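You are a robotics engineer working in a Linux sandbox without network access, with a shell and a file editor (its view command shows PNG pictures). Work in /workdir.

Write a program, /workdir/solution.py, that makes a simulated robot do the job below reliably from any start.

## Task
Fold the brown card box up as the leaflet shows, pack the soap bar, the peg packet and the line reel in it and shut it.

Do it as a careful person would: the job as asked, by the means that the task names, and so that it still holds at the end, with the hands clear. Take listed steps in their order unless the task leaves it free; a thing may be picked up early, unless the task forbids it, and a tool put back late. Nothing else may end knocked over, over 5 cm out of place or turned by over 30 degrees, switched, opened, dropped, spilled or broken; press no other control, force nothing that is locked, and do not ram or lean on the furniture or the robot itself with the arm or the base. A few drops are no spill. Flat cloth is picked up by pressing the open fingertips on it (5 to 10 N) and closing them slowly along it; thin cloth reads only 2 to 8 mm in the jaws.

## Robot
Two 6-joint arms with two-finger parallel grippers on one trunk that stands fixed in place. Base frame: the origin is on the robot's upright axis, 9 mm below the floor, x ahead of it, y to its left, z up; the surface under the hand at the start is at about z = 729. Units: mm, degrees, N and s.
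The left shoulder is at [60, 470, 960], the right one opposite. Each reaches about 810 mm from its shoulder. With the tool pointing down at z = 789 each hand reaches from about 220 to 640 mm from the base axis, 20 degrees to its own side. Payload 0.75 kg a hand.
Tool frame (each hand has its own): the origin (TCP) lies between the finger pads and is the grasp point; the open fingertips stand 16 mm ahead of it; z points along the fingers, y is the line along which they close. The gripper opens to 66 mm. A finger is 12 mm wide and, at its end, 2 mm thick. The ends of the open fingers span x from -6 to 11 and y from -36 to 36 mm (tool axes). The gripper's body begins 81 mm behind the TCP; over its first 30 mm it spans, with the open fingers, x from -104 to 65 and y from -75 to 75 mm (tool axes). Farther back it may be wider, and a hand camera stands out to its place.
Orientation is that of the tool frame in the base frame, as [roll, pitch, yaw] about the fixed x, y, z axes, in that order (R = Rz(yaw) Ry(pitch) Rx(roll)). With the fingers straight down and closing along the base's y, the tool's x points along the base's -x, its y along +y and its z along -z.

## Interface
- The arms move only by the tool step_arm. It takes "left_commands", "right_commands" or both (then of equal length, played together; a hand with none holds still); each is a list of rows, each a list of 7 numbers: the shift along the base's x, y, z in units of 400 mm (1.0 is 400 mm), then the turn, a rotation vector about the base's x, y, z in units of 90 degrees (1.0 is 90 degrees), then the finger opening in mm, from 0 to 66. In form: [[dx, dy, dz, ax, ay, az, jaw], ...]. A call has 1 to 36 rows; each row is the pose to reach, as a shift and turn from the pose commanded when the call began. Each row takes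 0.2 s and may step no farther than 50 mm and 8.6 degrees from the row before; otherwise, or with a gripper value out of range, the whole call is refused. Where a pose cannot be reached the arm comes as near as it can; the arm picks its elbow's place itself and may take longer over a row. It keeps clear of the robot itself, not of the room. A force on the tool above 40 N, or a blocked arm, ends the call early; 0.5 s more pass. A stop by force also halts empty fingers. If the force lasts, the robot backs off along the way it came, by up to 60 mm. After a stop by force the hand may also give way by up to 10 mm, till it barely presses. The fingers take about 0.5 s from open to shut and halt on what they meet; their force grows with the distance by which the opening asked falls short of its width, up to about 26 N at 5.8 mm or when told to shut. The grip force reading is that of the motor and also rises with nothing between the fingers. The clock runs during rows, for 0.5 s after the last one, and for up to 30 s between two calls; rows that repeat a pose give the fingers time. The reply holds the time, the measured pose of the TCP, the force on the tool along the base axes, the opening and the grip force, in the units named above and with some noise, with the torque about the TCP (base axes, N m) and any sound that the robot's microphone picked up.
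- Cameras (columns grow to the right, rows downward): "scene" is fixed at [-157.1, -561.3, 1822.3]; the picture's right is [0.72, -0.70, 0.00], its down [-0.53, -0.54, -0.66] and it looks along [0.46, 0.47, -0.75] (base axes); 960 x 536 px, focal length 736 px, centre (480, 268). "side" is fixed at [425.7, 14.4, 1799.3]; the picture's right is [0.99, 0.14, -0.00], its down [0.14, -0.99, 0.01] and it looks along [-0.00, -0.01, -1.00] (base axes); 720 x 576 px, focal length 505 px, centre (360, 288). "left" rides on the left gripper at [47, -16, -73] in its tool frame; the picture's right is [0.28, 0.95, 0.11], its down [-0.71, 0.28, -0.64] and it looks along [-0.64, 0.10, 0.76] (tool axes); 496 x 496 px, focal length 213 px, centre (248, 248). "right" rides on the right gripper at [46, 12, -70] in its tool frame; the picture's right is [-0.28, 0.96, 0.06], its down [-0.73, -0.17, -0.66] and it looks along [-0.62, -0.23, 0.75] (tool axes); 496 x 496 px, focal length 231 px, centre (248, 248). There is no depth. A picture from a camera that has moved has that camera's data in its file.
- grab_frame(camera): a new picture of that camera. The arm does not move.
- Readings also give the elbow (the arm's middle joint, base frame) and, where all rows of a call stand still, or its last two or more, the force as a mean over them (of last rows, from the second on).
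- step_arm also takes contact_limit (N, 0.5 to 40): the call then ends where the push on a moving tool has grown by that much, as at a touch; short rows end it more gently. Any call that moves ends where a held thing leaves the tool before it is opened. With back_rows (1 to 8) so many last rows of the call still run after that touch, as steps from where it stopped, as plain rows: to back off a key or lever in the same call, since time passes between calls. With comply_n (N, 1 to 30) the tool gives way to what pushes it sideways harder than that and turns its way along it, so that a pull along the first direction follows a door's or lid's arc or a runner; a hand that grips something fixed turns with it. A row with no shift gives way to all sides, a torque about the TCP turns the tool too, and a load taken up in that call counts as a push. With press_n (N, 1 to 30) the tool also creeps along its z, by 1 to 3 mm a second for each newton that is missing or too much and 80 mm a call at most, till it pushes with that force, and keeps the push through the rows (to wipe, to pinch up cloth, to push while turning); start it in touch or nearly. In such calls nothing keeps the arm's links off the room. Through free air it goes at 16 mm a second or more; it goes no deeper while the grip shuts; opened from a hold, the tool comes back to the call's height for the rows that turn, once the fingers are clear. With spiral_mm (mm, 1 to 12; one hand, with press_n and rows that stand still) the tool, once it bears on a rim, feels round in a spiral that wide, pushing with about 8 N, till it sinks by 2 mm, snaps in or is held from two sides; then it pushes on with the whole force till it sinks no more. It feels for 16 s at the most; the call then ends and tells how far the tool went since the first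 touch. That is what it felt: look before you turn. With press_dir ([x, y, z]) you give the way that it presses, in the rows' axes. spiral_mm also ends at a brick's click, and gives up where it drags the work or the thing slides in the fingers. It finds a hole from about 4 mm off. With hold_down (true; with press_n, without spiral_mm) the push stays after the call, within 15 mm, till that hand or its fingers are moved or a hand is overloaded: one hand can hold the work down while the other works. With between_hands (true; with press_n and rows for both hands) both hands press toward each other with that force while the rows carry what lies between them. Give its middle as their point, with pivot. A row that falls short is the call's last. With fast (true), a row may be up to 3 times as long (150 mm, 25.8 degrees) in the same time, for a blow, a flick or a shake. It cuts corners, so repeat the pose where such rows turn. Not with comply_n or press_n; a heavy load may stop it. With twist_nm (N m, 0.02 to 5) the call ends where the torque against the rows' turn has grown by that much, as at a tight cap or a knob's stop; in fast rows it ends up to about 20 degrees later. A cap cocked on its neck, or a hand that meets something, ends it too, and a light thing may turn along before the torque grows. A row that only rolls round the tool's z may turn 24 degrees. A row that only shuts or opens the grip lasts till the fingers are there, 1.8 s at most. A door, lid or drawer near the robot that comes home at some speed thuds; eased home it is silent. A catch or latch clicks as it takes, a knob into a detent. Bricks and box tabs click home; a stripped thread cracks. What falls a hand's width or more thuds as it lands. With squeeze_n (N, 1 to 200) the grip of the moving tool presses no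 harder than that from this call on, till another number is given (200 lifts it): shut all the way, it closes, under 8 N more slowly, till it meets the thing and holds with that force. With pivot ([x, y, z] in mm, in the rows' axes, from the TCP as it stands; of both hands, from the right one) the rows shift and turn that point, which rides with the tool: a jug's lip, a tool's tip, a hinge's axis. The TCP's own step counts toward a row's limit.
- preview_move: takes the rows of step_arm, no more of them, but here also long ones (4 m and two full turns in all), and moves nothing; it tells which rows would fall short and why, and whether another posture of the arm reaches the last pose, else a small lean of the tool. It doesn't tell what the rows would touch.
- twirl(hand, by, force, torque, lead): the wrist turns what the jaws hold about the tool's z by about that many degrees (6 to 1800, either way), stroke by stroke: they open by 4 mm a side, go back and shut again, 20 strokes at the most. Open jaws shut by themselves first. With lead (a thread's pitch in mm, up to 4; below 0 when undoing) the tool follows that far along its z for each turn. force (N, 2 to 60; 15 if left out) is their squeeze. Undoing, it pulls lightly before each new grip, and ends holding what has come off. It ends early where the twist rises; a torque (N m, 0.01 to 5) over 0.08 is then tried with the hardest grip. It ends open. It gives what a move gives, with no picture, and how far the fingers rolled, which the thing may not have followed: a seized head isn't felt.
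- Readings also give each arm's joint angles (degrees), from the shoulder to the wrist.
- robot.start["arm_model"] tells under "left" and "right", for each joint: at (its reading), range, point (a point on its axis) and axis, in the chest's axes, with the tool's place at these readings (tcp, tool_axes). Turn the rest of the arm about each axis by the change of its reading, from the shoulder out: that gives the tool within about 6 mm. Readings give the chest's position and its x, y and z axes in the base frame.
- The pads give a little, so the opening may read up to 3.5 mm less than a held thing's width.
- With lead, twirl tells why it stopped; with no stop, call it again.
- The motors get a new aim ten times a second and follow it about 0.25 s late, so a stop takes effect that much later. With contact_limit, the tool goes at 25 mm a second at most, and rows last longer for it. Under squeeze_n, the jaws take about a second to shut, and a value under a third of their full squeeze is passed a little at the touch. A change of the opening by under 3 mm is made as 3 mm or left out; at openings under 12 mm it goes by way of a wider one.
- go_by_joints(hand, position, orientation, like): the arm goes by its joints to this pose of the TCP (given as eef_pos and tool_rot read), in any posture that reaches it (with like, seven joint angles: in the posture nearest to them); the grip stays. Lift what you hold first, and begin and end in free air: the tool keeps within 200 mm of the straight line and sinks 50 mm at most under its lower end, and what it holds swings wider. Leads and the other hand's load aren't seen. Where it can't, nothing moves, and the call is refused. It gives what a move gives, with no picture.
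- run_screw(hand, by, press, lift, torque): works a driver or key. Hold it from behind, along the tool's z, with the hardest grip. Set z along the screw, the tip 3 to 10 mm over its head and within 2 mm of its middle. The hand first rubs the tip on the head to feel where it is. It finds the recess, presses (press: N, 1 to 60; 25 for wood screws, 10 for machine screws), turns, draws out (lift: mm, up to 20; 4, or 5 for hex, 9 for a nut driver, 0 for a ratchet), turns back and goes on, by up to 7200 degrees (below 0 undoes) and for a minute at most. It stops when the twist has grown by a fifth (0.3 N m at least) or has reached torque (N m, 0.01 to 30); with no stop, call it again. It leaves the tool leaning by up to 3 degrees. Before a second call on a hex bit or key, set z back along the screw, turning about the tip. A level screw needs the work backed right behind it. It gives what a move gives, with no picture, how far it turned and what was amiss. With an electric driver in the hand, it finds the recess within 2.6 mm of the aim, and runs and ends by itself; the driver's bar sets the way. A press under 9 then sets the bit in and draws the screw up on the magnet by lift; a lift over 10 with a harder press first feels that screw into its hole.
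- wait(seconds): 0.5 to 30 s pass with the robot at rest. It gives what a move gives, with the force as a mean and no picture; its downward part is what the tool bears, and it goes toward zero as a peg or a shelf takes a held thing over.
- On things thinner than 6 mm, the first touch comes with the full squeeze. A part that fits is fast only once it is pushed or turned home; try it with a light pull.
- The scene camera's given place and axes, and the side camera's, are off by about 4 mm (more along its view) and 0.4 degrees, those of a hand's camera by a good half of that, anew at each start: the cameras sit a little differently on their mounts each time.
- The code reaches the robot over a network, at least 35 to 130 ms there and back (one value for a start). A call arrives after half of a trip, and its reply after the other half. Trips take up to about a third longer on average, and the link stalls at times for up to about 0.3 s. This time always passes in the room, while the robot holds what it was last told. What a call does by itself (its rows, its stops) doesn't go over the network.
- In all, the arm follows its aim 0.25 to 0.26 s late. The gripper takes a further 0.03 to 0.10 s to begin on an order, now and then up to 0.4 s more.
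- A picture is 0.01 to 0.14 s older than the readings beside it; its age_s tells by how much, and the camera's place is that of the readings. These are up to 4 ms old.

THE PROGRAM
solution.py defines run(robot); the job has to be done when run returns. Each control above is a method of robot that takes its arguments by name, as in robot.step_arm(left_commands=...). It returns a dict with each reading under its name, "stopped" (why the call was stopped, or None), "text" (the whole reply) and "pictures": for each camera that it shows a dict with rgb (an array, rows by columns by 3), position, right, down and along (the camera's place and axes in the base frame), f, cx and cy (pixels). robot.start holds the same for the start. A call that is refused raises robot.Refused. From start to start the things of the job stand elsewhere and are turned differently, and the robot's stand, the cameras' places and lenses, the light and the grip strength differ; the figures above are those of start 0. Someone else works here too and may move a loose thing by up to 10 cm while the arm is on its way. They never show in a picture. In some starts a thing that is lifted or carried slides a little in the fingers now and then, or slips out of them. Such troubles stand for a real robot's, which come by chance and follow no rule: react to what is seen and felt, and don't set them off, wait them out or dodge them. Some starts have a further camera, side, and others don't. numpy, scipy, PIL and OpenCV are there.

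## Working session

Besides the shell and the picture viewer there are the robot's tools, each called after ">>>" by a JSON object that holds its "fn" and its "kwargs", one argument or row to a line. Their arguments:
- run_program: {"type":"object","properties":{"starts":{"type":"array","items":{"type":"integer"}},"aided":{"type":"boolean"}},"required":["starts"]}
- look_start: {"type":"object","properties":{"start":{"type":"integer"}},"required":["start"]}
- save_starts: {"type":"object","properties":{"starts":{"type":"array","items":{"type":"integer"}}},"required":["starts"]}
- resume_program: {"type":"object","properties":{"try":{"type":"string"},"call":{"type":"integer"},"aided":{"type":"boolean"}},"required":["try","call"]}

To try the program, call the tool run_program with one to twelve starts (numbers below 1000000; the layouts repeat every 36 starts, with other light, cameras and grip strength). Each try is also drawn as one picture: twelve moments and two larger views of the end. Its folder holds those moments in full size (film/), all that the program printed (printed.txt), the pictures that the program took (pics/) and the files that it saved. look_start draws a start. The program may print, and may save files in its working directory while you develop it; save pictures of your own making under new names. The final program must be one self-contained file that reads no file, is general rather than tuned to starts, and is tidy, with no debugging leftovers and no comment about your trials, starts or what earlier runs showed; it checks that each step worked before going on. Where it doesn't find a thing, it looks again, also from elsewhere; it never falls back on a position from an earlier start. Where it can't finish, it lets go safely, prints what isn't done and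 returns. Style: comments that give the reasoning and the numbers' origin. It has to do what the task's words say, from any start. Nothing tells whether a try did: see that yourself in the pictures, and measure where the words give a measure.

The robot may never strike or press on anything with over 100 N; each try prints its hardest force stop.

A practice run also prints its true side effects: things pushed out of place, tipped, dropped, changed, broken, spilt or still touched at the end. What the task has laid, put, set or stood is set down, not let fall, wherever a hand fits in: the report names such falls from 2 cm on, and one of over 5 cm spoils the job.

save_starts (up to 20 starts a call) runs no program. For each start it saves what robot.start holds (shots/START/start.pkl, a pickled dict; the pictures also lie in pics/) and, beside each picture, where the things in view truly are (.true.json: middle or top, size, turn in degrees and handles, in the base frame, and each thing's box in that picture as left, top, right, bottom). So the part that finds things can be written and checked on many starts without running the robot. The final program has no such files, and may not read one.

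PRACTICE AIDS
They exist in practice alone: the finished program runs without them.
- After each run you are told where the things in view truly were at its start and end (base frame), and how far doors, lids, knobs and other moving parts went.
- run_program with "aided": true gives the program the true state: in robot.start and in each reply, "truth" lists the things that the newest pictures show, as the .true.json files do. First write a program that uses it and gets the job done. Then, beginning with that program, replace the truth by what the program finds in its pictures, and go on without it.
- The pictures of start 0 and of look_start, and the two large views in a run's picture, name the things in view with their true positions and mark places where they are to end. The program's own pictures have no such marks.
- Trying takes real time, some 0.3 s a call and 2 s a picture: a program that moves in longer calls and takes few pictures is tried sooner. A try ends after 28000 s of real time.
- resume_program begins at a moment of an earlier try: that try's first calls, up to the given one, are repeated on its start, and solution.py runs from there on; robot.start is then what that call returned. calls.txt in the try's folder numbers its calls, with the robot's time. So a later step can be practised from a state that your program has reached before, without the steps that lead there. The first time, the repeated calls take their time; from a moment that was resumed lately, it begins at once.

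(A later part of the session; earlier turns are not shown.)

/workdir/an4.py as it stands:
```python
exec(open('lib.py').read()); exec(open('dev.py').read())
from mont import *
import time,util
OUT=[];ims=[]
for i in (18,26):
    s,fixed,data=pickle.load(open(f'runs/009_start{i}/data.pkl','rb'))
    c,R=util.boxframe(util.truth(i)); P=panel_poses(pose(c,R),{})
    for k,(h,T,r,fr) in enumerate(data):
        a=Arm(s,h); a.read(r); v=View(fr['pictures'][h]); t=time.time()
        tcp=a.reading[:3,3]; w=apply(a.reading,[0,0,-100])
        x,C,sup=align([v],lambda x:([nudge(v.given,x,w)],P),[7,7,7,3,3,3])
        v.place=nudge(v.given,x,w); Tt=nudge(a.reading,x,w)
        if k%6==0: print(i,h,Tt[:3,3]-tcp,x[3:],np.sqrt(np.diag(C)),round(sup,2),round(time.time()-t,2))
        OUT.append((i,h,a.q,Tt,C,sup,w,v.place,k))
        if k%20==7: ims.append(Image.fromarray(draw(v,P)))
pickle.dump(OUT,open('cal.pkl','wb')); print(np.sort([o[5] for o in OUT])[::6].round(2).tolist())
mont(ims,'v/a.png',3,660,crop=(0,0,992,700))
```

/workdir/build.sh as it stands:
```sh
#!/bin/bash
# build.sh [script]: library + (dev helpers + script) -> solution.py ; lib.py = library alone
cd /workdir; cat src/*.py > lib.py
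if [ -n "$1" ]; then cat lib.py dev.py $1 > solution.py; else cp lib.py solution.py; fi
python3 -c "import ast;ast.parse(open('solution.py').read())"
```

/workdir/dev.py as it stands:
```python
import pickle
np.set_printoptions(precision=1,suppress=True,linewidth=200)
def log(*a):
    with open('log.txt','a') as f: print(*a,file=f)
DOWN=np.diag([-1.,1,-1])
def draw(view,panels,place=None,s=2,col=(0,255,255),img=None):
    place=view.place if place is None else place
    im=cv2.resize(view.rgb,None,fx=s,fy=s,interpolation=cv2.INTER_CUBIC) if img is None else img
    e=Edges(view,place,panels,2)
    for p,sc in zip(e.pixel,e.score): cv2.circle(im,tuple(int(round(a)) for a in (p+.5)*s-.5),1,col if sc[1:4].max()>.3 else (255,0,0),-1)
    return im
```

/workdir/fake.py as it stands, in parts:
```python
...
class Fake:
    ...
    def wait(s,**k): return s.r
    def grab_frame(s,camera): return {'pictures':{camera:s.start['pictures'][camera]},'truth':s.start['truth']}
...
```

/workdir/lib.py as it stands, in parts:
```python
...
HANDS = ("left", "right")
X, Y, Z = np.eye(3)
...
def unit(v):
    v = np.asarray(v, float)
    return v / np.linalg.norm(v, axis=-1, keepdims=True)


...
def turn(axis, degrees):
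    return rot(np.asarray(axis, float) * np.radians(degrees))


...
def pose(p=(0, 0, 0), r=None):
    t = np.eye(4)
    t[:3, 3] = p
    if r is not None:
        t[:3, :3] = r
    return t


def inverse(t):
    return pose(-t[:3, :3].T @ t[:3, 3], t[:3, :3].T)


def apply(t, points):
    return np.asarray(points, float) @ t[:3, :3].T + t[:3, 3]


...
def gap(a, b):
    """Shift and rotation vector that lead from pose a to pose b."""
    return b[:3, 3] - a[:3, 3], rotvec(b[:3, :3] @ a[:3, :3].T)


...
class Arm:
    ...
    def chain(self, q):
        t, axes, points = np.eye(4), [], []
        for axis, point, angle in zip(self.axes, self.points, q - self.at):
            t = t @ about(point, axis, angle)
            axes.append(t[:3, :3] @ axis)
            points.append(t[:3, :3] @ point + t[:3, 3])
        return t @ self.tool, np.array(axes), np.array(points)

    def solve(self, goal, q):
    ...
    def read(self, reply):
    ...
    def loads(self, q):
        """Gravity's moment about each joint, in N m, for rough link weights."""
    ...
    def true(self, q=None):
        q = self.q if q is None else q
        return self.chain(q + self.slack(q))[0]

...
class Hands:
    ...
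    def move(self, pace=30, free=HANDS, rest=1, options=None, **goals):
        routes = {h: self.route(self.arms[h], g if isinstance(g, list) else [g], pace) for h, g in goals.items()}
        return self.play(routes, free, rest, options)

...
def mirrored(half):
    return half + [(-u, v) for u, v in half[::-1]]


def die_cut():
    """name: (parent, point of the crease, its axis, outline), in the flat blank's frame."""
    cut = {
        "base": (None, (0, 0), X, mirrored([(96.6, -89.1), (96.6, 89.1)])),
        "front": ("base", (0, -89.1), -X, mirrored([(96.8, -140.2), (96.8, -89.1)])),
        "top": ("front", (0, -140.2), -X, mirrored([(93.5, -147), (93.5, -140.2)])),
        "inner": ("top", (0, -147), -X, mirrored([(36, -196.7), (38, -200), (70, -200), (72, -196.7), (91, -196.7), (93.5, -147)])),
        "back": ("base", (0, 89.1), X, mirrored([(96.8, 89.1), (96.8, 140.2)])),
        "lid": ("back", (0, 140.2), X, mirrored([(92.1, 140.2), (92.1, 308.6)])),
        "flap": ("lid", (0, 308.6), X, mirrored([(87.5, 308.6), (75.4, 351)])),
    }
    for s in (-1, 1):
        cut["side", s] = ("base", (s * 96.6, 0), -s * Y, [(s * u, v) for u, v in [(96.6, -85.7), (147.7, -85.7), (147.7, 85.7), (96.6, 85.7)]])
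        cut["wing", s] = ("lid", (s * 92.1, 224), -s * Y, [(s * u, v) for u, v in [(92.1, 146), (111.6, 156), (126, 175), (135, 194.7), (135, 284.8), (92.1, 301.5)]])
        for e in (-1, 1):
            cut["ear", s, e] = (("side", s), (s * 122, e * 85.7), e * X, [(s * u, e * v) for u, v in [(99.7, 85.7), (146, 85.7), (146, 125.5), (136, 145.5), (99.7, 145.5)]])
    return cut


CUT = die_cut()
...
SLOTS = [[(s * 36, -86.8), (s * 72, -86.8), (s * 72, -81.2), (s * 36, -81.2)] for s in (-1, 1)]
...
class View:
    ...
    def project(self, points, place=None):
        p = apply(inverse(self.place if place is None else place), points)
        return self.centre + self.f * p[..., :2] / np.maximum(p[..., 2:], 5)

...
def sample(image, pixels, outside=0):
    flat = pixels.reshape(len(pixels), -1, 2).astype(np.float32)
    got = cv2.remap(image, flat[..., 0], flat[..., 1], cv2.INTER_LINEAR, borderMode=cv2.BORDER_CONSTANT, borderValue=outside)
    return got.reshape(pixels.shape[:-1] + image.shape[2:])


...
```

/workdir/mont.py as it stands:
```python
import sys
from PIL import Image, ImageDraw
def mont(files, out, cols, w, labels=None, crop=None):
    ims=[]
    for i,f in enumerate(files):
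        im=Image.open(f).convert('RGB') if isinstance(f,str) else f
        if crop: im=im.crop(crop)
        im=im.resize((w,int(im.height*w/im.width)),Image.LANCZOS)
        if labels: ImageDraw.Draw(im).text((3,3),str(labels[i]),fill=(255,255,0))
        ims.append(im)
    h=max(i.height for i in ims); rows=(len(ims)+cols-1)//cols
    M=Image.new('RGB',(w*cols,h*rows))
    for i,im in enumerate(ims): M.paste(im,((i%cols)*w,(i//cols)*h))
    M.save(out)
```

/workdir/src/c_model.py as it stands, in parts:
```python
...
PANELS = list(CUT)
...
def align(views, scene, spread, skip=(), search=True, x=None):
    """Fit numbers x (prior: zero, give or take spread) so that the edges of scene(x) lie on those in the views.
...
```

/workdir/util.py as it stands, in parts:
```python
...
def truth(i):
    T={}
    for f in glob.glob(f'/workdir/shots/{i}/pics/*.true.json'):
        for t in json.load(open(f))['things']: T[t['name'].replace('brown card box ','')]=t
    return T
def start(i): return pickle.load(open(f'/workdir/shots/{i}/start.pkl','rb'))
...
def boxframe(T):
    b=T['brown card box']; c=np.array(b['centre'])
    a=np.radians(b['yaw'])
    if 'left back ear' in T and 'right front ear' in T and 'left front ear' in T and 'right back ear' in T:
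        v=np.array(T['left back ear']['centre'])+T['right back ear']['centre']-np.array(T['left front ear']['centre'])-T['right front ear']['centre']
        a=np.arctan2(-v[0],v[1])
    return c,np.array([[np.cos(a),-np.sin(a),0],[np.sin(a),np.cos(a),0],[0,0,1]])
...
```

View /workdir/v/a.png

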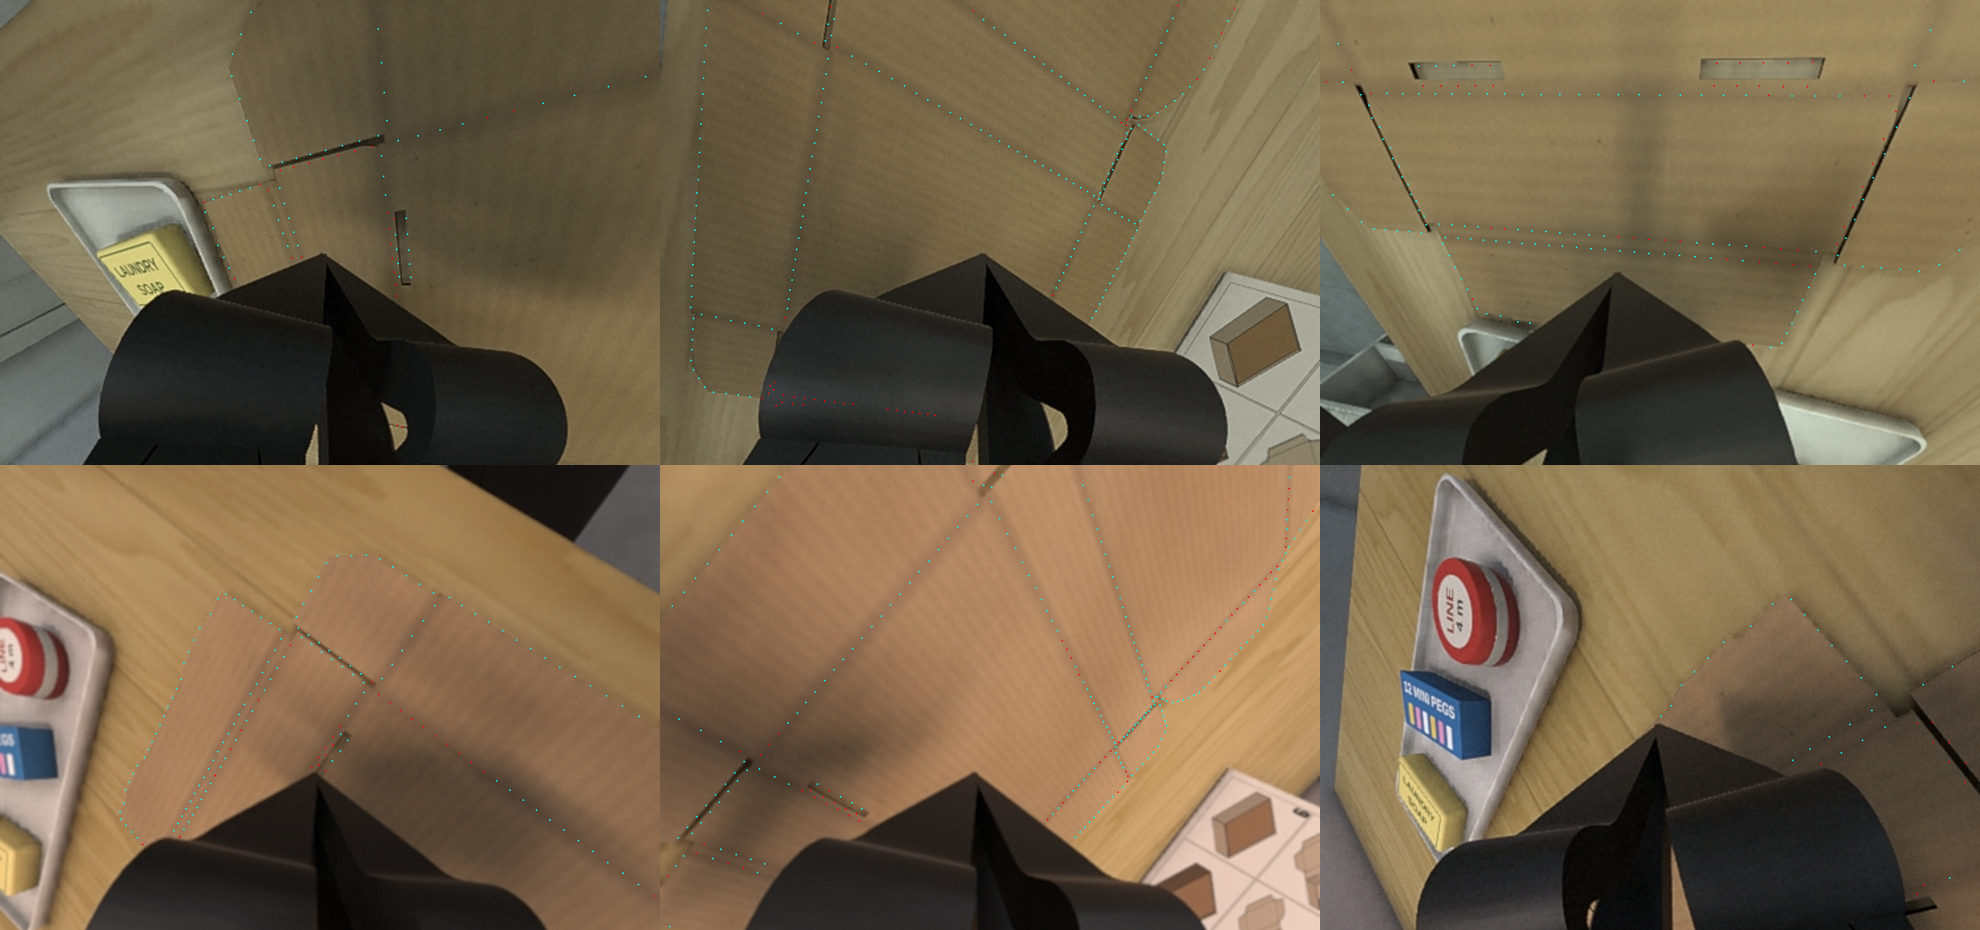

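```bash
cd /workdir; sed -i 's/-86.8/-85.0/g; s/-81.2/-79.8/g' src/c_model.py; ./build.sh; python3 an4.py >/dev/null; cat > an5.py <<'E'
exec(open('lib.py').read()); exec(open('dev.py').read())
import util
from PIL import Image
O=pickle.load(open('cal.pkl','rb')); S=3.3
v_,u_=np.meshgrid(np.arange(365,-215,-1/S),np.arange(160,20,-1/S))
acc=np.zeros(u_.shape+(3,)); W=np.zeros(u_.shape)+1e-9
for i in (18,26):
    s,fixed,data=pickle.load(open(f'runs/009_start{i}/data.pkl','rb'))
    c,R=util.boxframe(util.truth(i))
    for o in O:
        if o[0]!=i or o[5]<.62: continue
        v=View(data[o[8]][3]['pictures'][o[1]]); v.place=o[7]
        for sg in (1,-1):
            P=apply(pose(c,R),np.stack([sg*u_,v_,0*u_+1.4],-1)); px=v.project(P); d=np.linalg.norm(P-v.place[:3,3],axis=-1)
            w=(sample(cv2.dilate(v.dark,np.ones((15,15))),px,1)==0)*(px[...,1]<260)/d**4*1e9*(apply(inverse(v.place),P)[...,2]>20)
            t=sample(v.tones,px); m=(w>0)&(u_<90)&(v_>-190)&(v_<340)
            if m.sum()<500: continue
            acc+=(t-np.median(t[m],0))*w[...,None]; W+=w
A=acc/W[...,None]; im=np.clip(150+A[...,:1]*200+A[...,1:2]*[600,-600,0],0,255).astype(np.uint8)
im2=im.copy()
for o in [c[3] for c in CUT.values()]+SLOTS:
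    o=np.array(o); cv2.polylines(im2,[np.rint(np.c_[365-o[:,1],160-o[:,0]]*S*16).astype(np.int32)],True,(0,255,255),1,cv2.LINE_AA,4)
# finger carving
g=np.mgrid[-35:35:.7,25:70:.5,-80:22:.7]; P=np.stack(g,-1).reshape(g.shape[1],-1,3); cnt=0; N=1e-9
for i in list(range(36))+[100,101,102,103,104,105,106,107]:
    s=util.start(i)
    for h in HANDS:
        a=Arm(s,h); v=View(s['pictures'][h]); L=v.rgb.max(2); br=(L>0.55*np.percentile(L,85)).astype(np.float32)
        if i<4: print(h,apply(inverse(a.reading),v.place[:3,3]),a.reading[:3,:3].T@v.place[:3,2],v.f)
        for sg in (1,-1):
            px=v.project(apply(a.reading,P*[1,sg,1])); cnt=cnt+sample(br,px); N=N+sample(br*0+1,px)
F=(cnt/N).reshape(g.shape[1:]); F[N.reshape(F.shape)<20]=1
m=F<.22
for z in (15,13,10,5,0,-10,-20,-30,-40,-50):
    k=int((z+80)/.7); xs,ys=g[0][:,:,k][m[:,:,k]],g[1][:,:,k][m[:,:,k]]
    if len(xs): print(z,xs.min().round(),xs.max().round(),ys.min(),ys.max())
Image.fromarray(np.r_[im,im2]).save('v/a.png')
E
python3 an5.py
```

```text
left [ 46.9 -16.2 -73.1] [-0.6  0.1  0.8] 213.3
right [ 45.2  12.6 -70.9] [-0.6 -0.2  0.8] 231.2
left [ 44.2 -10.4 -69.5] [-0.5  0.2  0.8] 193.7
right [ 49.7   7.4 -72.8] [-0.6 -0.1  0.8] 234.0
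left [ 48.4 -11.2 -72.3] [-0.6  0.1  0.8] 224.4
right [ 44.4  15.  -71.5] [-0.6 -0.2  0.7] 193.3
left [ 50.1 -14.7 -70. ] [-0.5  0.1  0.8] 219.7
right [ 46.9  19.1 -71.2] [-0.6 -0.2  0.8] 232.5
15 -35.0 6.0 34.0 69.5
13 -35.0 7.0 33.5 69.5
10 -35.0 8.0 33.0 69.5
5 -35.0 10.0 31.5 69.5
0 -35.0 13.0 30.5 69.5
-10 -35.0 17.0 28.5 69.5
-20 -35.0 21.0 26.5 69.5
-30 -35.0 24.0 25.0 69.5
-40 -35.0 28.0 25.0 69.5
-50 -35.0 33.0 25.0 69.5
```

View /workdir/v/a.png

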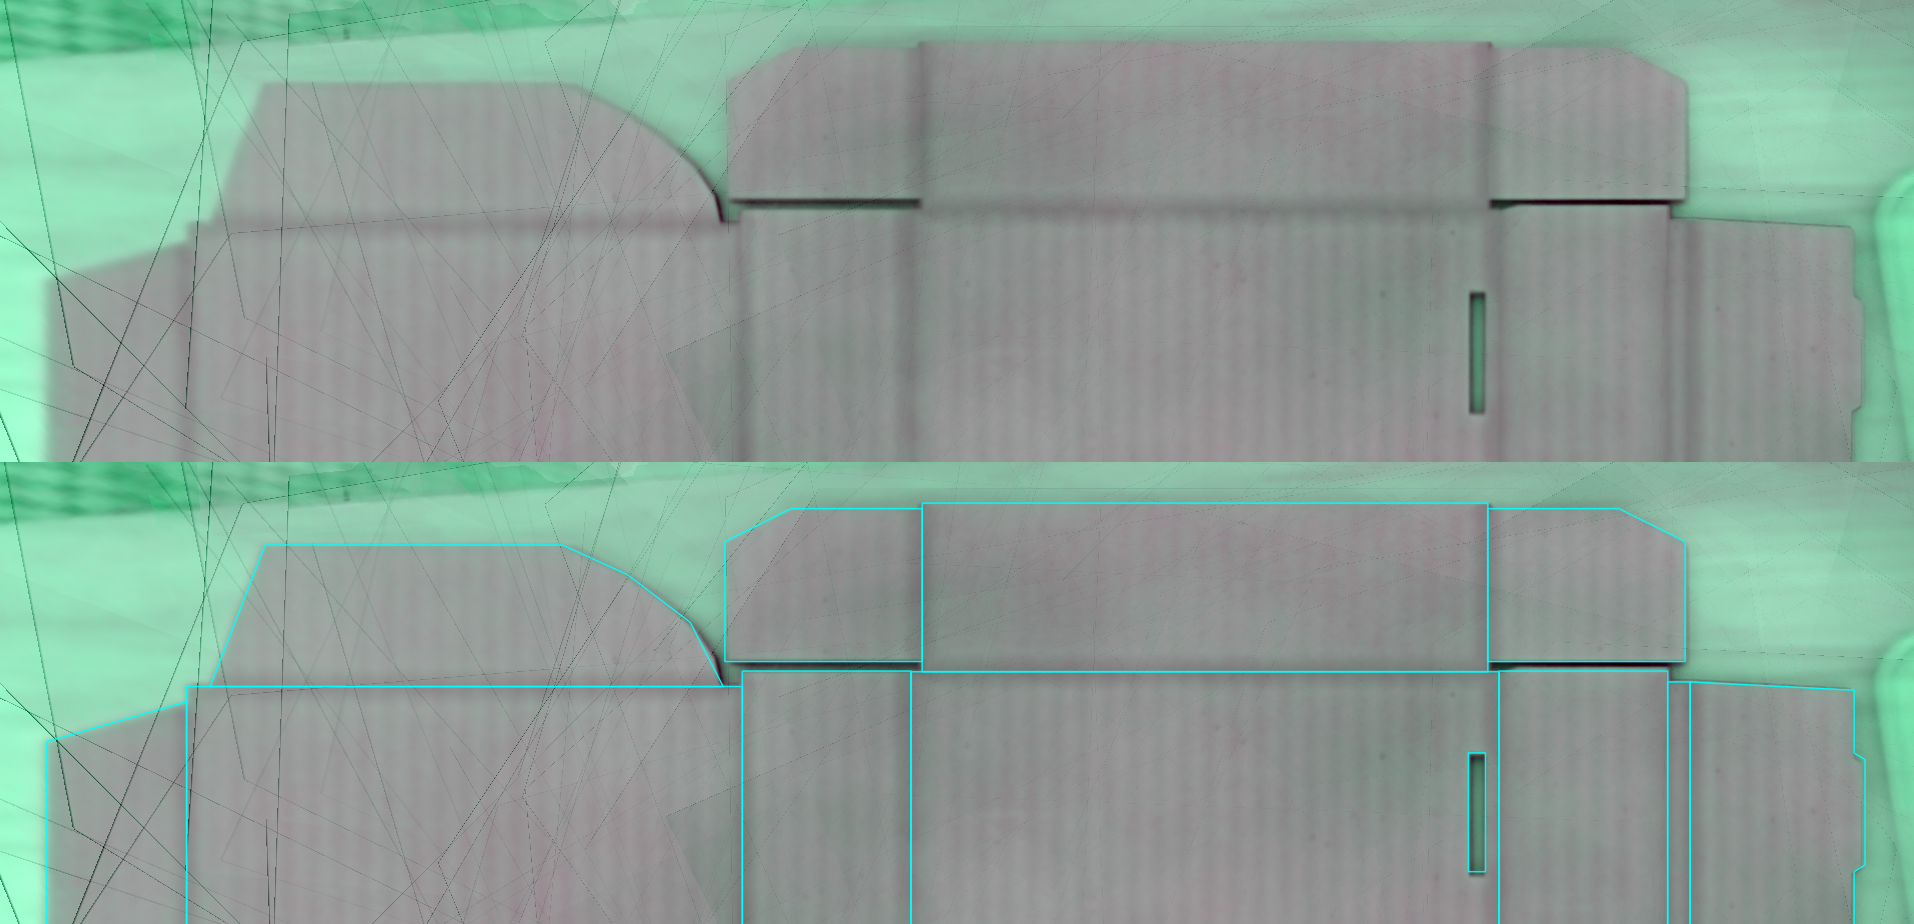

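```bash
cd /workdir; python3 - <<'E'
s=open('src/c_model.py').read()
s=s.replace("mirrored([(96.8, -140.2), (96.8, -89.1)])","mirrored([(98, -140.2), (98, -96), (96.6, -89.1)])")
s=s.replace("(111.6, 156), (126, 175), (135, 194.7)","(103, 149), (113, 156.5), (122, 167), (135, 193)")
s=s.replace("[(96.8, 89.1), (96.8, 140.2)]","[(96.6, 89.1), (96.6, 140.2)]").replace("(136, 145.5), (99.7, 145.5)","(136, 145 - 0.7 * e), (99.7, 145 - 0.7 * e)")
open('src/c_model.py','w').write(s)
E
./build.sh; python3 an4.py >/dev/null; cat > an6.py <<'E'
exec(open('lib.py').read()); exec(open('dev.py').read())
np.set_printoptions(precision=2)
O=pickle.load(open('cal.pkl','rb'))
for i in (18,26):
  s,fixed,data=pickle.load(open(f'runs/009_start{i}/data.pkl','rb'))
  for h in HANDS:
    a=Arm(s,h); rows=[]; qp=a.q
    for o in O:
        if o[:2]!=(i,h): continue
        q=o[2]; a.read(data[o[8]][2]); t,ax,pt=a.chain(q); w=o[6]; R=t[:3,:3]
        Jm=np.c_[np.cross(ax,w-pt)/57.3,ax].T; cam=apply(t,[47,0,-72])
        Cm=np.block([[R,np.cross(R.T,w-cam).T/57.3],[0*R,R]])
        Bm=np.block([[np.eye(3),np.cross(Z,w-[400,50,0])[:,None]/57.3],[np.zeros((3,3)),Z[:,None]]])
        y=np.r_[apply(o[3],[0,0,-100])-w,np.degrees(gap(a.reading,o[3])[1])]
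        g=a.loads(q); tip=np.block([[np.eye(3),np.cross(np.eye(3),t[:3,3]-w).T/57.3],[0*R,np.eye(3)]])
        W=np.linalg.cholesky(np.linalg.inv(o[4]+np.diag([.3,.3,.3,.1,.1,.1])**2)).T
        rows.append(dict(y=y,W=W,tip=tip,off=Jm*2,cam=Cm*[2,2,2,.25,.25,.25],box=Bm*[.4,.4,.4,.1],load=Jm*g*[1,.1,.1,2,2,5],sign=Jm*np.tanh(g/[1,1,1,.05,.05,.02])*.5,dir=Jm*np.sign(q-qp)*.5)); qp=q
    for keys in (['off','cam','box'],['off','cam','box','load'],['off','cam','box','load','sign','dir']):
        A=np.array([np.concatenate([r[k] for k in keys],1) for r in rows]); W=np.array([r['W'] for r in rows]); y=np.array([r['y'] for r in rows]); wt=np.ones(len(y))
        for it in range(8):
            M=(W@A*wt[:,None,None]).reshape(-1,A.shape[2]); b=(np.einsum('nij,nj->ni',W,y)*wt[:,None]).ravel()
            x=np.linalg.solve(M.T@M+np.eye(M.shape[1]),M.T@b); e=y-A@x; chi=(np.einsum('nij,nj->ni',W,e)**2).sum(1); wt=1/np.sqrt(1+chi/20)
        e=np.einsum('nij,nj->ni',np.array([r['tip'] for r in rows]),e)
        print(i,h,len(keys),'chi',np.median(chi).round(1),1.48*np.median(abs(e),0))
    print('   off',x[:6]*2,'cam',x[6:12]*[2,2,2,.25,.25,.25],'\n   load',x[16:22]*[1,.1,.1,2,2,5],'sign',x[22:28]*.5,'dir',x[28:]*.5)
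E
python3 an6.py
```

```text
18 left 3 chi 2.5 [0.57 0.72 0.4  0.2  0.2  0.07]
18 left 4 chi 2.5 [0.61 0.68 0.24 0.21 0.19 0.09]
18 left 6 chi 2.4 [0.49 0.5  0.24 0.17 0.19 0.09]
   off [-0.09  0.24 -0.24  0.5   0.29  2.3 ] cam [-0.92  0.36  1.82  0.09 -0.06 -0.04] 
   load [ 0.   -0.03  0.04 -0.12 -0.13  1.21] sign [ 0.    0.02 -0.02  0.06  0.    0.  ] dir [0.01 0.01 0.01 0.01 0.01 0.  ]
18 right 3 chi 2.3 [0.67 0.32 0.61 0.18 0.19 0.1 ]
18 right 4 chi 2.1 [0.61 0.37 0.6  0.18 0.2  0.1 ]
18 right 6 chi 1.9 [0.59 0.36 0.54 0.17 0.19 0.09]
   off [ 0.09  0.15 -0.27 -0.18  0.47 -1.19] cam [ 1.57  0.82  1.21 -0.29  0.05 -0.03] 
   load [ 0.   -0.   -0.03 -0.34 -0.17  1.57] sign [ 0.    0.01 -0.03  0.06  0.03 -0.09] dir [ 0.    0.02  0.01 -0.01 -0.01 -0.01]
26 left 3 chi 5.6 [0.85 0.5  0.66 0.26 0.25 0.11]
26 left 4 chi 5.0 [0.71 0.42 0.65 0.24 0.2  0.07]
26 left 6 chi 4.7 [0.69 0.37 0.58 0.26 0.21 0.06]
   off [-0.3   0.24 -0.27  0.75  1.39  2.41] cam [ 1.29  2.6  -0.56  0.18  0.1  -0.07] 
   load [ 0.   -0.02 -0.1  -0.07 -0.05  0.76] sign [ 0.    0.02 -0.04  0.05  0.03  0.05] dir [ 0.    0.01  0.02 -0.01 -0.01 -0.  ]
26 right 3 chi 4.2 [0.66 0.58 0.77 0.37 0.3  0.15]
26 right 4 chi 3.8 [0.71 0.61 0.95 0.37 0.29 0.16]
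26 right 6 chi 3.6 [0.73 0.62 0.84 0.34 0.29 0.16]
   off [-1.05 -0.13 -0.02  1.75  1.01  1.37] cam [ 0.76 -1.64 -1.42  0.05 -0.05  0.04] 
   load [ 0.    0.02  0.05 -0.36 -0.37  1.84] sign [ 0.   -0.01  0.    0.    0.08 -0.01] dir [ 0.   -0.02 -0.02  0.01 -0.01  0.02]
```

```bash
cd /workdir
cat >> dev.py <<'E'
OFFS={18:{'left':[-0.09,0.0,-0.1,0.5,0.29,2.3],'right':[0.09,0.15,-0.38,-0.18,0.47,-1.19]}}
NAMES={'front wall':'front','wall top':'top','inner wall':'inner','back wall':'back','lid':'lid','lid flap':'flap','left side':('side',-1),'right side':('side',1),'left lid wing':('wing',-1),'right lid wing':('wing',1),
 'left front ear':('ear',-1,-1),'right front ear':('ear',1,-1),'left back ear':('ear',-1,1),'right back ear':('ear',1,1)}
def short(n): return n if isinstance(n,str) else n[0][0]+''.join('+' if k>0 else '-' for k in n[1:])
def true_state(truth):
    A={};B=None
    for t in truth:
        n=t['name'].replace('brown card box ','')
        if n in NAMES: A[NAMES[n]]=t['now']
        if n=='brown card box': B=t
    return B,A
def tr(robot,label,cams=('side','scene')):
    T=[]
    for c in cams:
        r=robot.grab_frame(camera=c); T+=r['truth']
        from PIL import Image
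        tr.n=getattr(tr,'n',0)+1; Image.fromarray(r['pictures'][c]['rgb']).save(f't{tr.n:03d}_{c}_{label}.png')
    B,A=true_state(T)
    log(label,B and (B['centre'],B['yaw'],B['tilt']),' '.join(f'{short(n)}={A[n]:.0f}' for n in PANELS if n in A and abs(A[n])>.6))
    return (B and pose(B['centre'],turn(Z,B['yaw']))),A
def hand(p,toward,across,at=(1,0,16)):
    z=unit(toward); y=unit(np.asarray(across,float)-z*(z@across)); R=np.array([np.cross(y,z),y,z]).T
    return pose(np.asarray(p,float)-R@at,R)
E
cat > x/e1.py <<'E'
def run(robot):
    H=Hands(robot); L,R=H.left,H.right
    for h in HANDS: H.arms[h].error[:6]=OFFS[18][h]
    B=pose([392,46,720],turn(Z,-3.7))
    H.move(left=hand([380,60,900],[0,-.8,-1],X),right=(hand([380,-70,880],-Z,Y),0))
    D=[(R.true(),L.true()@inverse(L.reading),robot.grab_frame(camera='left')['pictures']['left'])]
    H.move(right=(hand([380,-70,880],-Z,X),0))
    D+=[(R.true(),L.true()@inverse(L.reading),robot.grab_frame(camera='left')['pictures']['left'])]
    pickle.dump(D,open('fing.pkl','wb'))
    # right hand watches from the front end
    P=lambda a,z,u=-90,j=60:B@hand([u,30,z],turn(Y,a)@-Z,X,(1,j/2,16))
    H.move(left=P(-2,40,j=66),right=(B@hand([-80,-190,50],[0,.5,-1],-X),66))
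    H.move(pace=8,left=P(-2,6,j=66)); log(apply(inverse(B)@L.true(),[1,33,16]),L.force)
    H.move(pace=3,free=(),left=P(-2.5,-4,j=66),rest=2); log(apply(inverse(B)@L.true(),[1,33,16]),L.force)
    tr(robot,'down',('side','right','left'))
    H.move(free=(),left=(P(-2.5,-4,j=66),40),options=dict(squeeze_n=4),rest=6); log(L.opening,H.reply['left_grasp_force'],L.force)
    tr(robot,'pinch',('side','right','left'))
    j=L.opening; u=-90-(66-j)/2
    for a in (10,20,35):
        H.move(pace=4,free=(),left=P(a,-4,u,j)); log(L.opening,apply(inverse(B)@L.true(),[1,L.opening/2,16]),L.force)
        tr(robot,f'a{a}',('side','right','left'))
    H.move(free=(),left=(P(35,-4,u,j),66)); H.move(left=P(35,60,u-10,j))
    tr(robot,'rel',('side','right','left')); robot.wait(seconds=5); tr(robot,'late',('side',))
E
./build.sh x/e1.py; python3 fake.py 18
cat > last.py <<'E'
# last.py pattern cols width [crop] : log + montage of the newest run's tNNN pictures
import sys,glob,os
from mont import *
d=max(glob.glob('/workdir/runs/*'),key=os.path.basename)
if os.path.exists(d+'/log.txt'): print(open(d+'/log.txt').read()[-5000:])
if len(sys.argv)>1:
    f=sorted(sum([glob.glob(d+'/t*'+p+'*.png') for p in sys.argv[1].split(',')],[]))
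    mont(f,'/workdir/v/a.png',int(sys.argv[2]),int(sys.argv[3]),[os.path.basename(x)[5:-4] for x in f],eval(sys.argv[4]) if len(sys.argv)>4 else None)
E
```

```text
18 ok 11 27
```

>>> {"fn": "run_program", "kwargs": {
  "starts": [18],
  "aided": true
}}

```text
start 18: the program ran to its end; ended at 43 s after 33 calls; force stops 0; side effects: none; picture: runs/010_start18/film.png
truly, at the start (base frame, mm): brown card box middle [392.0, 46.0, 720.0], turned -4.0 degrees; soap bar middle [319.0, -212.0, 734.0], turned 91.0 degrees; brown card box inside top [392.0, 48.0, 721.0], turned -4.0 degrees; peg packet middle [422.0, -238.0, 734.0], turned -42.0 degrees; line reel middle [489.0, -291.0, 734.0], turned 123.0 degrees; small white tray middle [406.0, -248.0, 725.0], turned -103.0 degrees; brown card box inner wall middle [381.0, -126.0, 720.0], turned to -0.0 degrees (shut 90.0, open 0.0); brown card box left side middle [270.0, 54.0, 720.0], turned to 0.0 degrees (shut 90.0, open 0.0); brown card box wall top middle [382.0, -97.0, 720.0], turned to -0.0 degrees (shut 90.0, open 0.0); brown card box back wall middle [399.0, 161.0, 720.0], turned to -0.0 degrees (shut 90.0, open 0.0); brown card box left back ear middle [278.0, 168.0, 720.0], turned to 0.0 degrees (shut 90.0, open 0.0); brown card box front wall middle [384.0, -69.0, 720.0], turned to -0.0 degrees (shut 90.0, open 0.0); brown card box left front ear middle [263.0, -61.0, 720.0], turned to -0.0 degrees (shut 90.0, open 0.0); brown card box right side middle [514.0, 38.0, 720.0], turned to 0.0 degrees (shut 90.0, open 0.0); brown card box right front ear middle [506.0, -77.0, 720.0], turned to -0.0 degrees (shut 90.0, open 0.0); brown card box right back ear middle [521.0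, 152.0, 720.0], turned to 0.0 degrees (shut 90.0, open 0.0)
truly, at the end (base frame, mm): brown card box middle [395.0, 42.0, 720.0], turned -3.0 degrees; soap bar middle [319.0, -212.0, 734.0], turned 91.0 degrees; brown card box inside top [395.0, 43.0, 721.0], turned -3.0 degrees; peg packet middle [422.0, -238.0, 734.0], turned -42.0 degrees; line reel middle [489.0, -291.0, 734.0], turned 123.0 degrees; brown card box left side middle [273.0, 49.0, 720.0], turned to 0.8 degrees (shut 90.0, open 0.0); brown card box left front ear middle [266.0, -66.0, 720.0], turned to 0.0 degrees (shut 90.0, open 0.0); brown card box inner wall middle [385.0, -130.0, 720.0], turned to -0.0 degrees (shut 90.0, open 0.0); brown card box wall top middle [386.0, -102.0, 720.0], turned to 0.0 degrees (shut 90.0, open 0.0); brown card box left back ear middle [280.0, 163.0, 720.0], turned to 0.0 degrees (shut 90.0, open 0.0); brown card box front wall middle [388.0, -73.0, 720.0], turned to 0.1 degrees (shut 90.0, open 0.0); small white tray middle [406.0, -248.0, 725.0], turned -103.0 degrees; brown card box back wall middle [402.0, 156.0, 720.0], turned to -0.0 degrees (shut 90.0, open 0.0); brown card box left lid wing middle [297.0, 275.0, 720.0], turned to 0.0 degrees (shut 90.0, open 0.0); brown card box right front ear middle [510.0, -80.0, 720.0], turned to 0.0 degrees (shut 90.0, open 0.0); brown card box lid middle [408.0, 266.0, 720.0], turned to 0.0 degrees (shut 90.0, open 0.0)
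truly, parts that move: brown card box inner wall turns from 90 (shut) to 0 (open) degrees: -0 at the start, -0 to -0 on the way, -0 at the end; brown card box left side turns from 90 (shut) to 0 (open) degrees: 0 at the start, 0 to 0.8 on the way, 0.8 at the end; brown card box wall top turns from 90 (shut) to 0 (open) degrees: -0 at the start, -0 to -0 on the way, 0 at the end; brown card box back wall turns from 90 (shut) to 0 (open) degrees: -0 at the start, -0 to -0 on the way, -0 at the end; brown card box left back ear turns from 90 (shut) to 0 (open) degrees: 0 at the start, 0 to 0 on the way, 0 at the end; brown card box front wall turns from 90 (shut) to 0 (open) degrees: -0 at the start, -0 to 0.1 on the way, 0.1 at the end; brown card box left front ear turns from 90 (shut) to 0 (open) degrees: -0 at the start, -0 to -0 on the way, 0 at the end; brown card box right side turns from 90 (shut) to 0 (open) degrees: 0 at the start, 0 to 0 on the way, 0 at the end
```

```bash
cd /workdir; python3 last.py right 3 500 "(80,60,400,300)"; cat > an7.py <<'E'
exec(open('lib.py').read()); exec(open('dev.py').read())
from PIL import Image
import glob
D=pickle.load(open(glob.glob('runs/010*/fing.pkl')[0],'rb')); ims=[]
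for k,(T,C,p) in enumerate(D):
    v=View(p); v.place=C@v.place
    a,z=np.meshgrid(np.arange(-130,110,1/3),np.arange(-200,30,1/3))
    P=np.stack([a*(k==0),a*(k==1),z],-1); im=sample(v.rgb,v.project(apply(T,P))); im=(255*(im/255)**.6).astype(np.uint8)
    im[::60]=(0,200,200); im[:,30::60]=(0,200,200); im[600]=255; im[:,390]=255; ims.append(im); print(apply(inverse(T),v.place[:3,3]))
Image.fromarray(np.concatenate(ims,1)).save('v/b.png')
E
python3 an7.py
```

```text
[-89.7  32.4   4.9] [-4.2  7.1  3.6]
[-88.   29.4   1. ] [-2.   6.5 17.9]
down ([393.0, 44.0, 720.0], -4.0, 0) 
52.4 2.5 [-3.   6.4 15. ]
pinch ([393.0, 44.0, 720.0], -3.0, 0) 
40.5 [-98.2  27.9   1.3] [-3.3  5.2  7.2]
a10 ([390.0, 44.0, 720.0], -3.0, 0) s-=1
40.5 [-98.3  27.7   1.5] [-4.3  6.6  7. ]
a20 ([390.0, 44.0, 720.0], -3.0, 0) s-=1
40.1 [-100.    28.7    2.3] [-5.2  6.9  6.6]
a35 ([388.0, 45.0, 720.0], -4.0, 0) s-=1
rel ([395.0, 42.0, 720.0], -3.0, 0) s-=1
late ([395.0, 42.0, 720.0], -3.0, 0) s-=1

[ 12.1 224.5 -46. ]
[224.1 -13.  -43.1]
```

View /workdir/v/a.png

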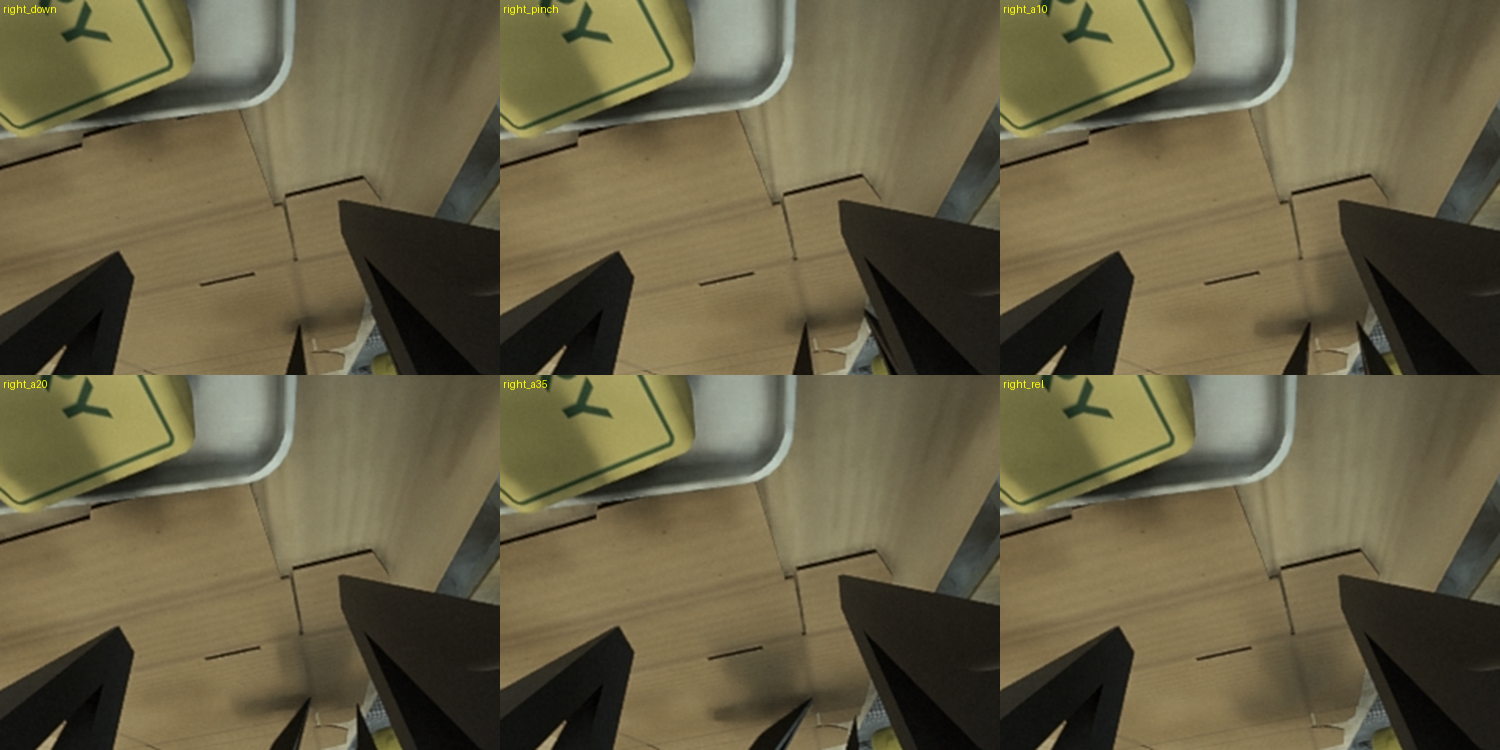

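View /workdir/v/b.png

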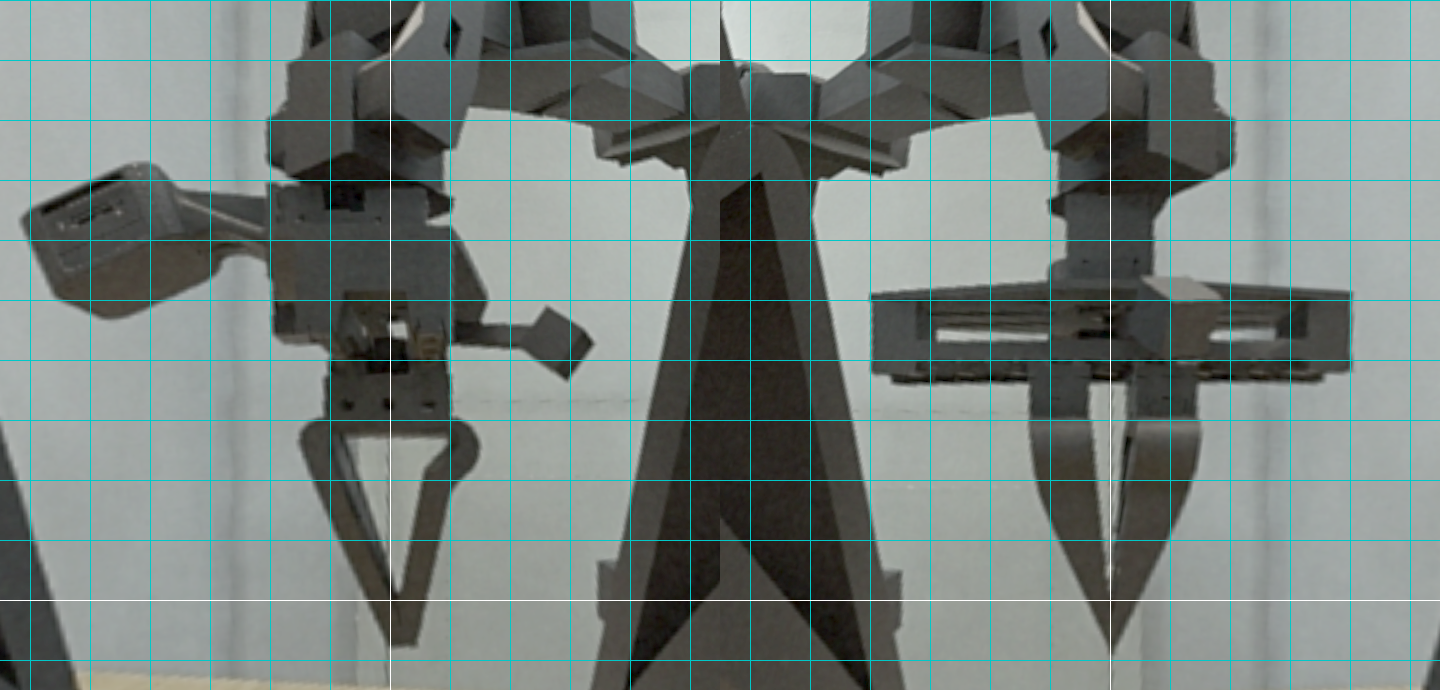

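```bash
cd /workdir; sed -i 's/at=(1,0,16)/at=(3.5,0,16)/' dev.py; cat > x/e1.py <<'E'
def run(robot):
    H=Hands(robot); L,R=H.left,H.right
    for h in HANDS: H.arms[h].error[:6]=OFFS[18][h]
    B=pose([392,46,720],turn(Z,-3.7))
    hold=lambda z:B@hand([10,-20,z],[.3,.8,-1],-X)
    def P(a,r,t=-10,dz=0): return B@hand([-96.6-r*np.cos(np.radians(a)),20,r*np.sin(np.radians(a))+dz],turn(Y,t)@-Z,X,(3.5,-33,16))
    tip=lambda:apply(inverse(B)@L.true(),[3.5,-33,16])
    H.move(left=P(0,60,dz=40),right=(hold(40),0))
    H.move(pace=8,left=P(0,60,dz=4),right=hold(6))
    H.move(pace=3,free=(),left=P(0,60,dz=-3),right=hold(-7),rest=2); log(tip(),L.force,R.force)
    H.move(pace=3,free=(),left=P(0,46,dz=-3),rest=2); log(tip(),L.force,R.force)
    tr(robot,'edge',('side','left'))
    last=0
    for a in (10,20,35,50):
        H.move(pace=3,free=(),left=[P(b,45,dz=-1) for b in np.linspace(last,a,4)[1:]]); log(tip(),L.force); last=a
        tr(robot,f'a{a}',('side','left'))
    for a in (50,70,90,110,130):
        H.move(pace=5,free=(),left=[P(b,36) for b in np.linspace(a-30,a,4)]); log(tip(),L.force)
        tr(robot,f'p{a}',('side','left'))
        H.move(pace=5,free=(),left=[P(b,36) for b in np.linspace(a,a-45,4)])
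        tr(robot,f'rel{a}',('side',))
    robot.wait(seconds=10); tr(robot,'late',('side','scene'))
E
./build.sh x/e1.py; python3 fake.py 18
```

```text
18 ok 18 46
```

>>> {"fn": "run_program", "kwargs": {
  "starts": [18],
  "aided": true
}}

```text
start 18: the program ran to its end; ended at 61 s after 46 calls; force stops 0; side effects: none; picture: runs/011_start18/film.png
truly, at the start (base frame, mm): brown card box middle [392.0, 46.0, 720.0], turned -4.0 degrees; soap bar middle [319.0, -212.0, 734.0], turned 91.0 degrees; brown card box inside top [392.0, 48.0, 721.0], turned -4.0 degrees; peg packet middle [422.0, -238.0, 734.0], turned -42.0 degrees; line reel middle [489.0, -291.0, 734.0], turned 123.0 degrees; small white tray middle [406.0, -248.0, 725.0], turned -103.0 degrees; brown card box inner wall middle [381.0, -126.0, 720.0], turned to -0.0 degrees (shut 90.0, open 0.0); brown card box left side middle [270.0, 54.0, 720.0], turned to 0.0 degrees (shut 90.0, open 0.0); brown card box wall top middle [382.0, -97.0, 720.0], turned to -0.0 degrees (shut 90.0, open 0.0); brown card box back wall middle [399.0, 161.0, 720.0], turned to -0.0 degrees (shut 90.0, open 0.0); brown card box left back ear middle [278.0, 168.0, 720.0], turned to 0.0 degrees (shut 90.0, open 0.0); brown card box front wall middle [384.0, -69.0, 720.0], turned to -0.0 degrees (shut 90.0, open 0.0); brown card box left front ear middle [263.0, -61.0, 720.0], turned to -0.0 degrees (shut 90.0, open 0.0); brown card box right side middle [514.0, 38.0, 720.0], turned to 0.0 degrees (shut 90.0, open 0.0); brown card box right front ear middle [506.0, -77.0, 720.0], turned to -0.0 degrees (shut 90.0, open 0.0); brown card box right back ear middle [521.0, 152.0, 720.0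], turned to 0.0 degrees (shut 90.0, open 0.0)
truly, at the end (base frame, mm): brown card box middle [392.0, 46.0, 720.0], turned -4.0 degrees; soap bar middle [319.0, -212.0, 734.0], turned 91.0 degrees; brown card box inside top [392.0, 48.0, 721.0], turned -4.0 degrees; peg packet middle [422.0, -238.0, 734.0], turned -42.0 degrees; line reel middle [489.0, -291.0, 734.0], turned 123.0 degrees; brown card box front wall middle [384.0, -69.0, 720.0], turned to -0.0 degrees (shut 90.0, open 0.0); brown card box left side middle [270.0, 54.0, 720.0], turned to 0.0 degrees (shut 90.0, open 0.0); brown card box wall top middle [382.0, -97.0, 720.0], turned to -0.0 degrees (shut 90.0, open 0.0); brown card box right side middle [514.0, 38.0, 720.0], turned to 0.0 degrees (shut 90.0, open 0.0); brown card box left back ear middle [278.0, 168.0, 720.0], turned to 0.0 degrees (shut 90.0, open 0.0); brown card box inner wall middle [381.0, -126.0, 720.0], turned to -0.0 degrees (shut 90.0, open 0.0); brown card box right front ear middle [506.0, -77.0, 720.0], turned to -0.0 degrees (shut 90.0, open 0.0); brown card box back wall middle [399.0, 161.0, 720.0], turned to -0.0 degrees (shut 90.0, open 0.0); brown card box left front ear middle [263.0, -61.0, 720.0], turned to -0.0 degrees (shut 90.0, open 0.0); brown card box right back ear middle [521.0, 152.0, 720.0], turned to 0.0 degrees (shut 90.0, open 0.0); brown card box left lid wing middle [295.0, 280.0, 720.0], turned to 0.0 degrees (shut 90.0, open 0.0)
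truly, parts that move: brown card box inner wall turns from 90 (shut) to 0 (open) degrees: -0 at the start, -0 to -0 on the way, -0 at the end; brown card box left side turns from 90 (shut) to 0 (open) degrees: 0 at the start, 0 to 0 on the way, 0 at the end; brown card box wall top turns from 90 (shut) to 0 (open) degrees: -0 at the start, -0 to -0 on the way, -0 at the end; brown card box back wall turns from 90 (shut) to 0 (open) degrees: -0 at the start, -0 to -0 on the way, -0 at the end; brown card box left back ear turns from 90 (shut) to 0 (open) degrees: 0 at the start, 0 to 0 on the way, 0 at the end; brown card box front wall turns from 90 (shut) to 0 (open) degrees: -0 at the start, -0 to -0 on the way, -0 at the end; brown card box left front ear turns from 90 (shut) to 0 (open) degrees: -0 at the start, -0 to -0 on the way, -0 at the end; brown card box right side turns from 90 (shut) to 0 (open) degrees: 0 at the start, 0 to 0 on the way, 0 at the end
```

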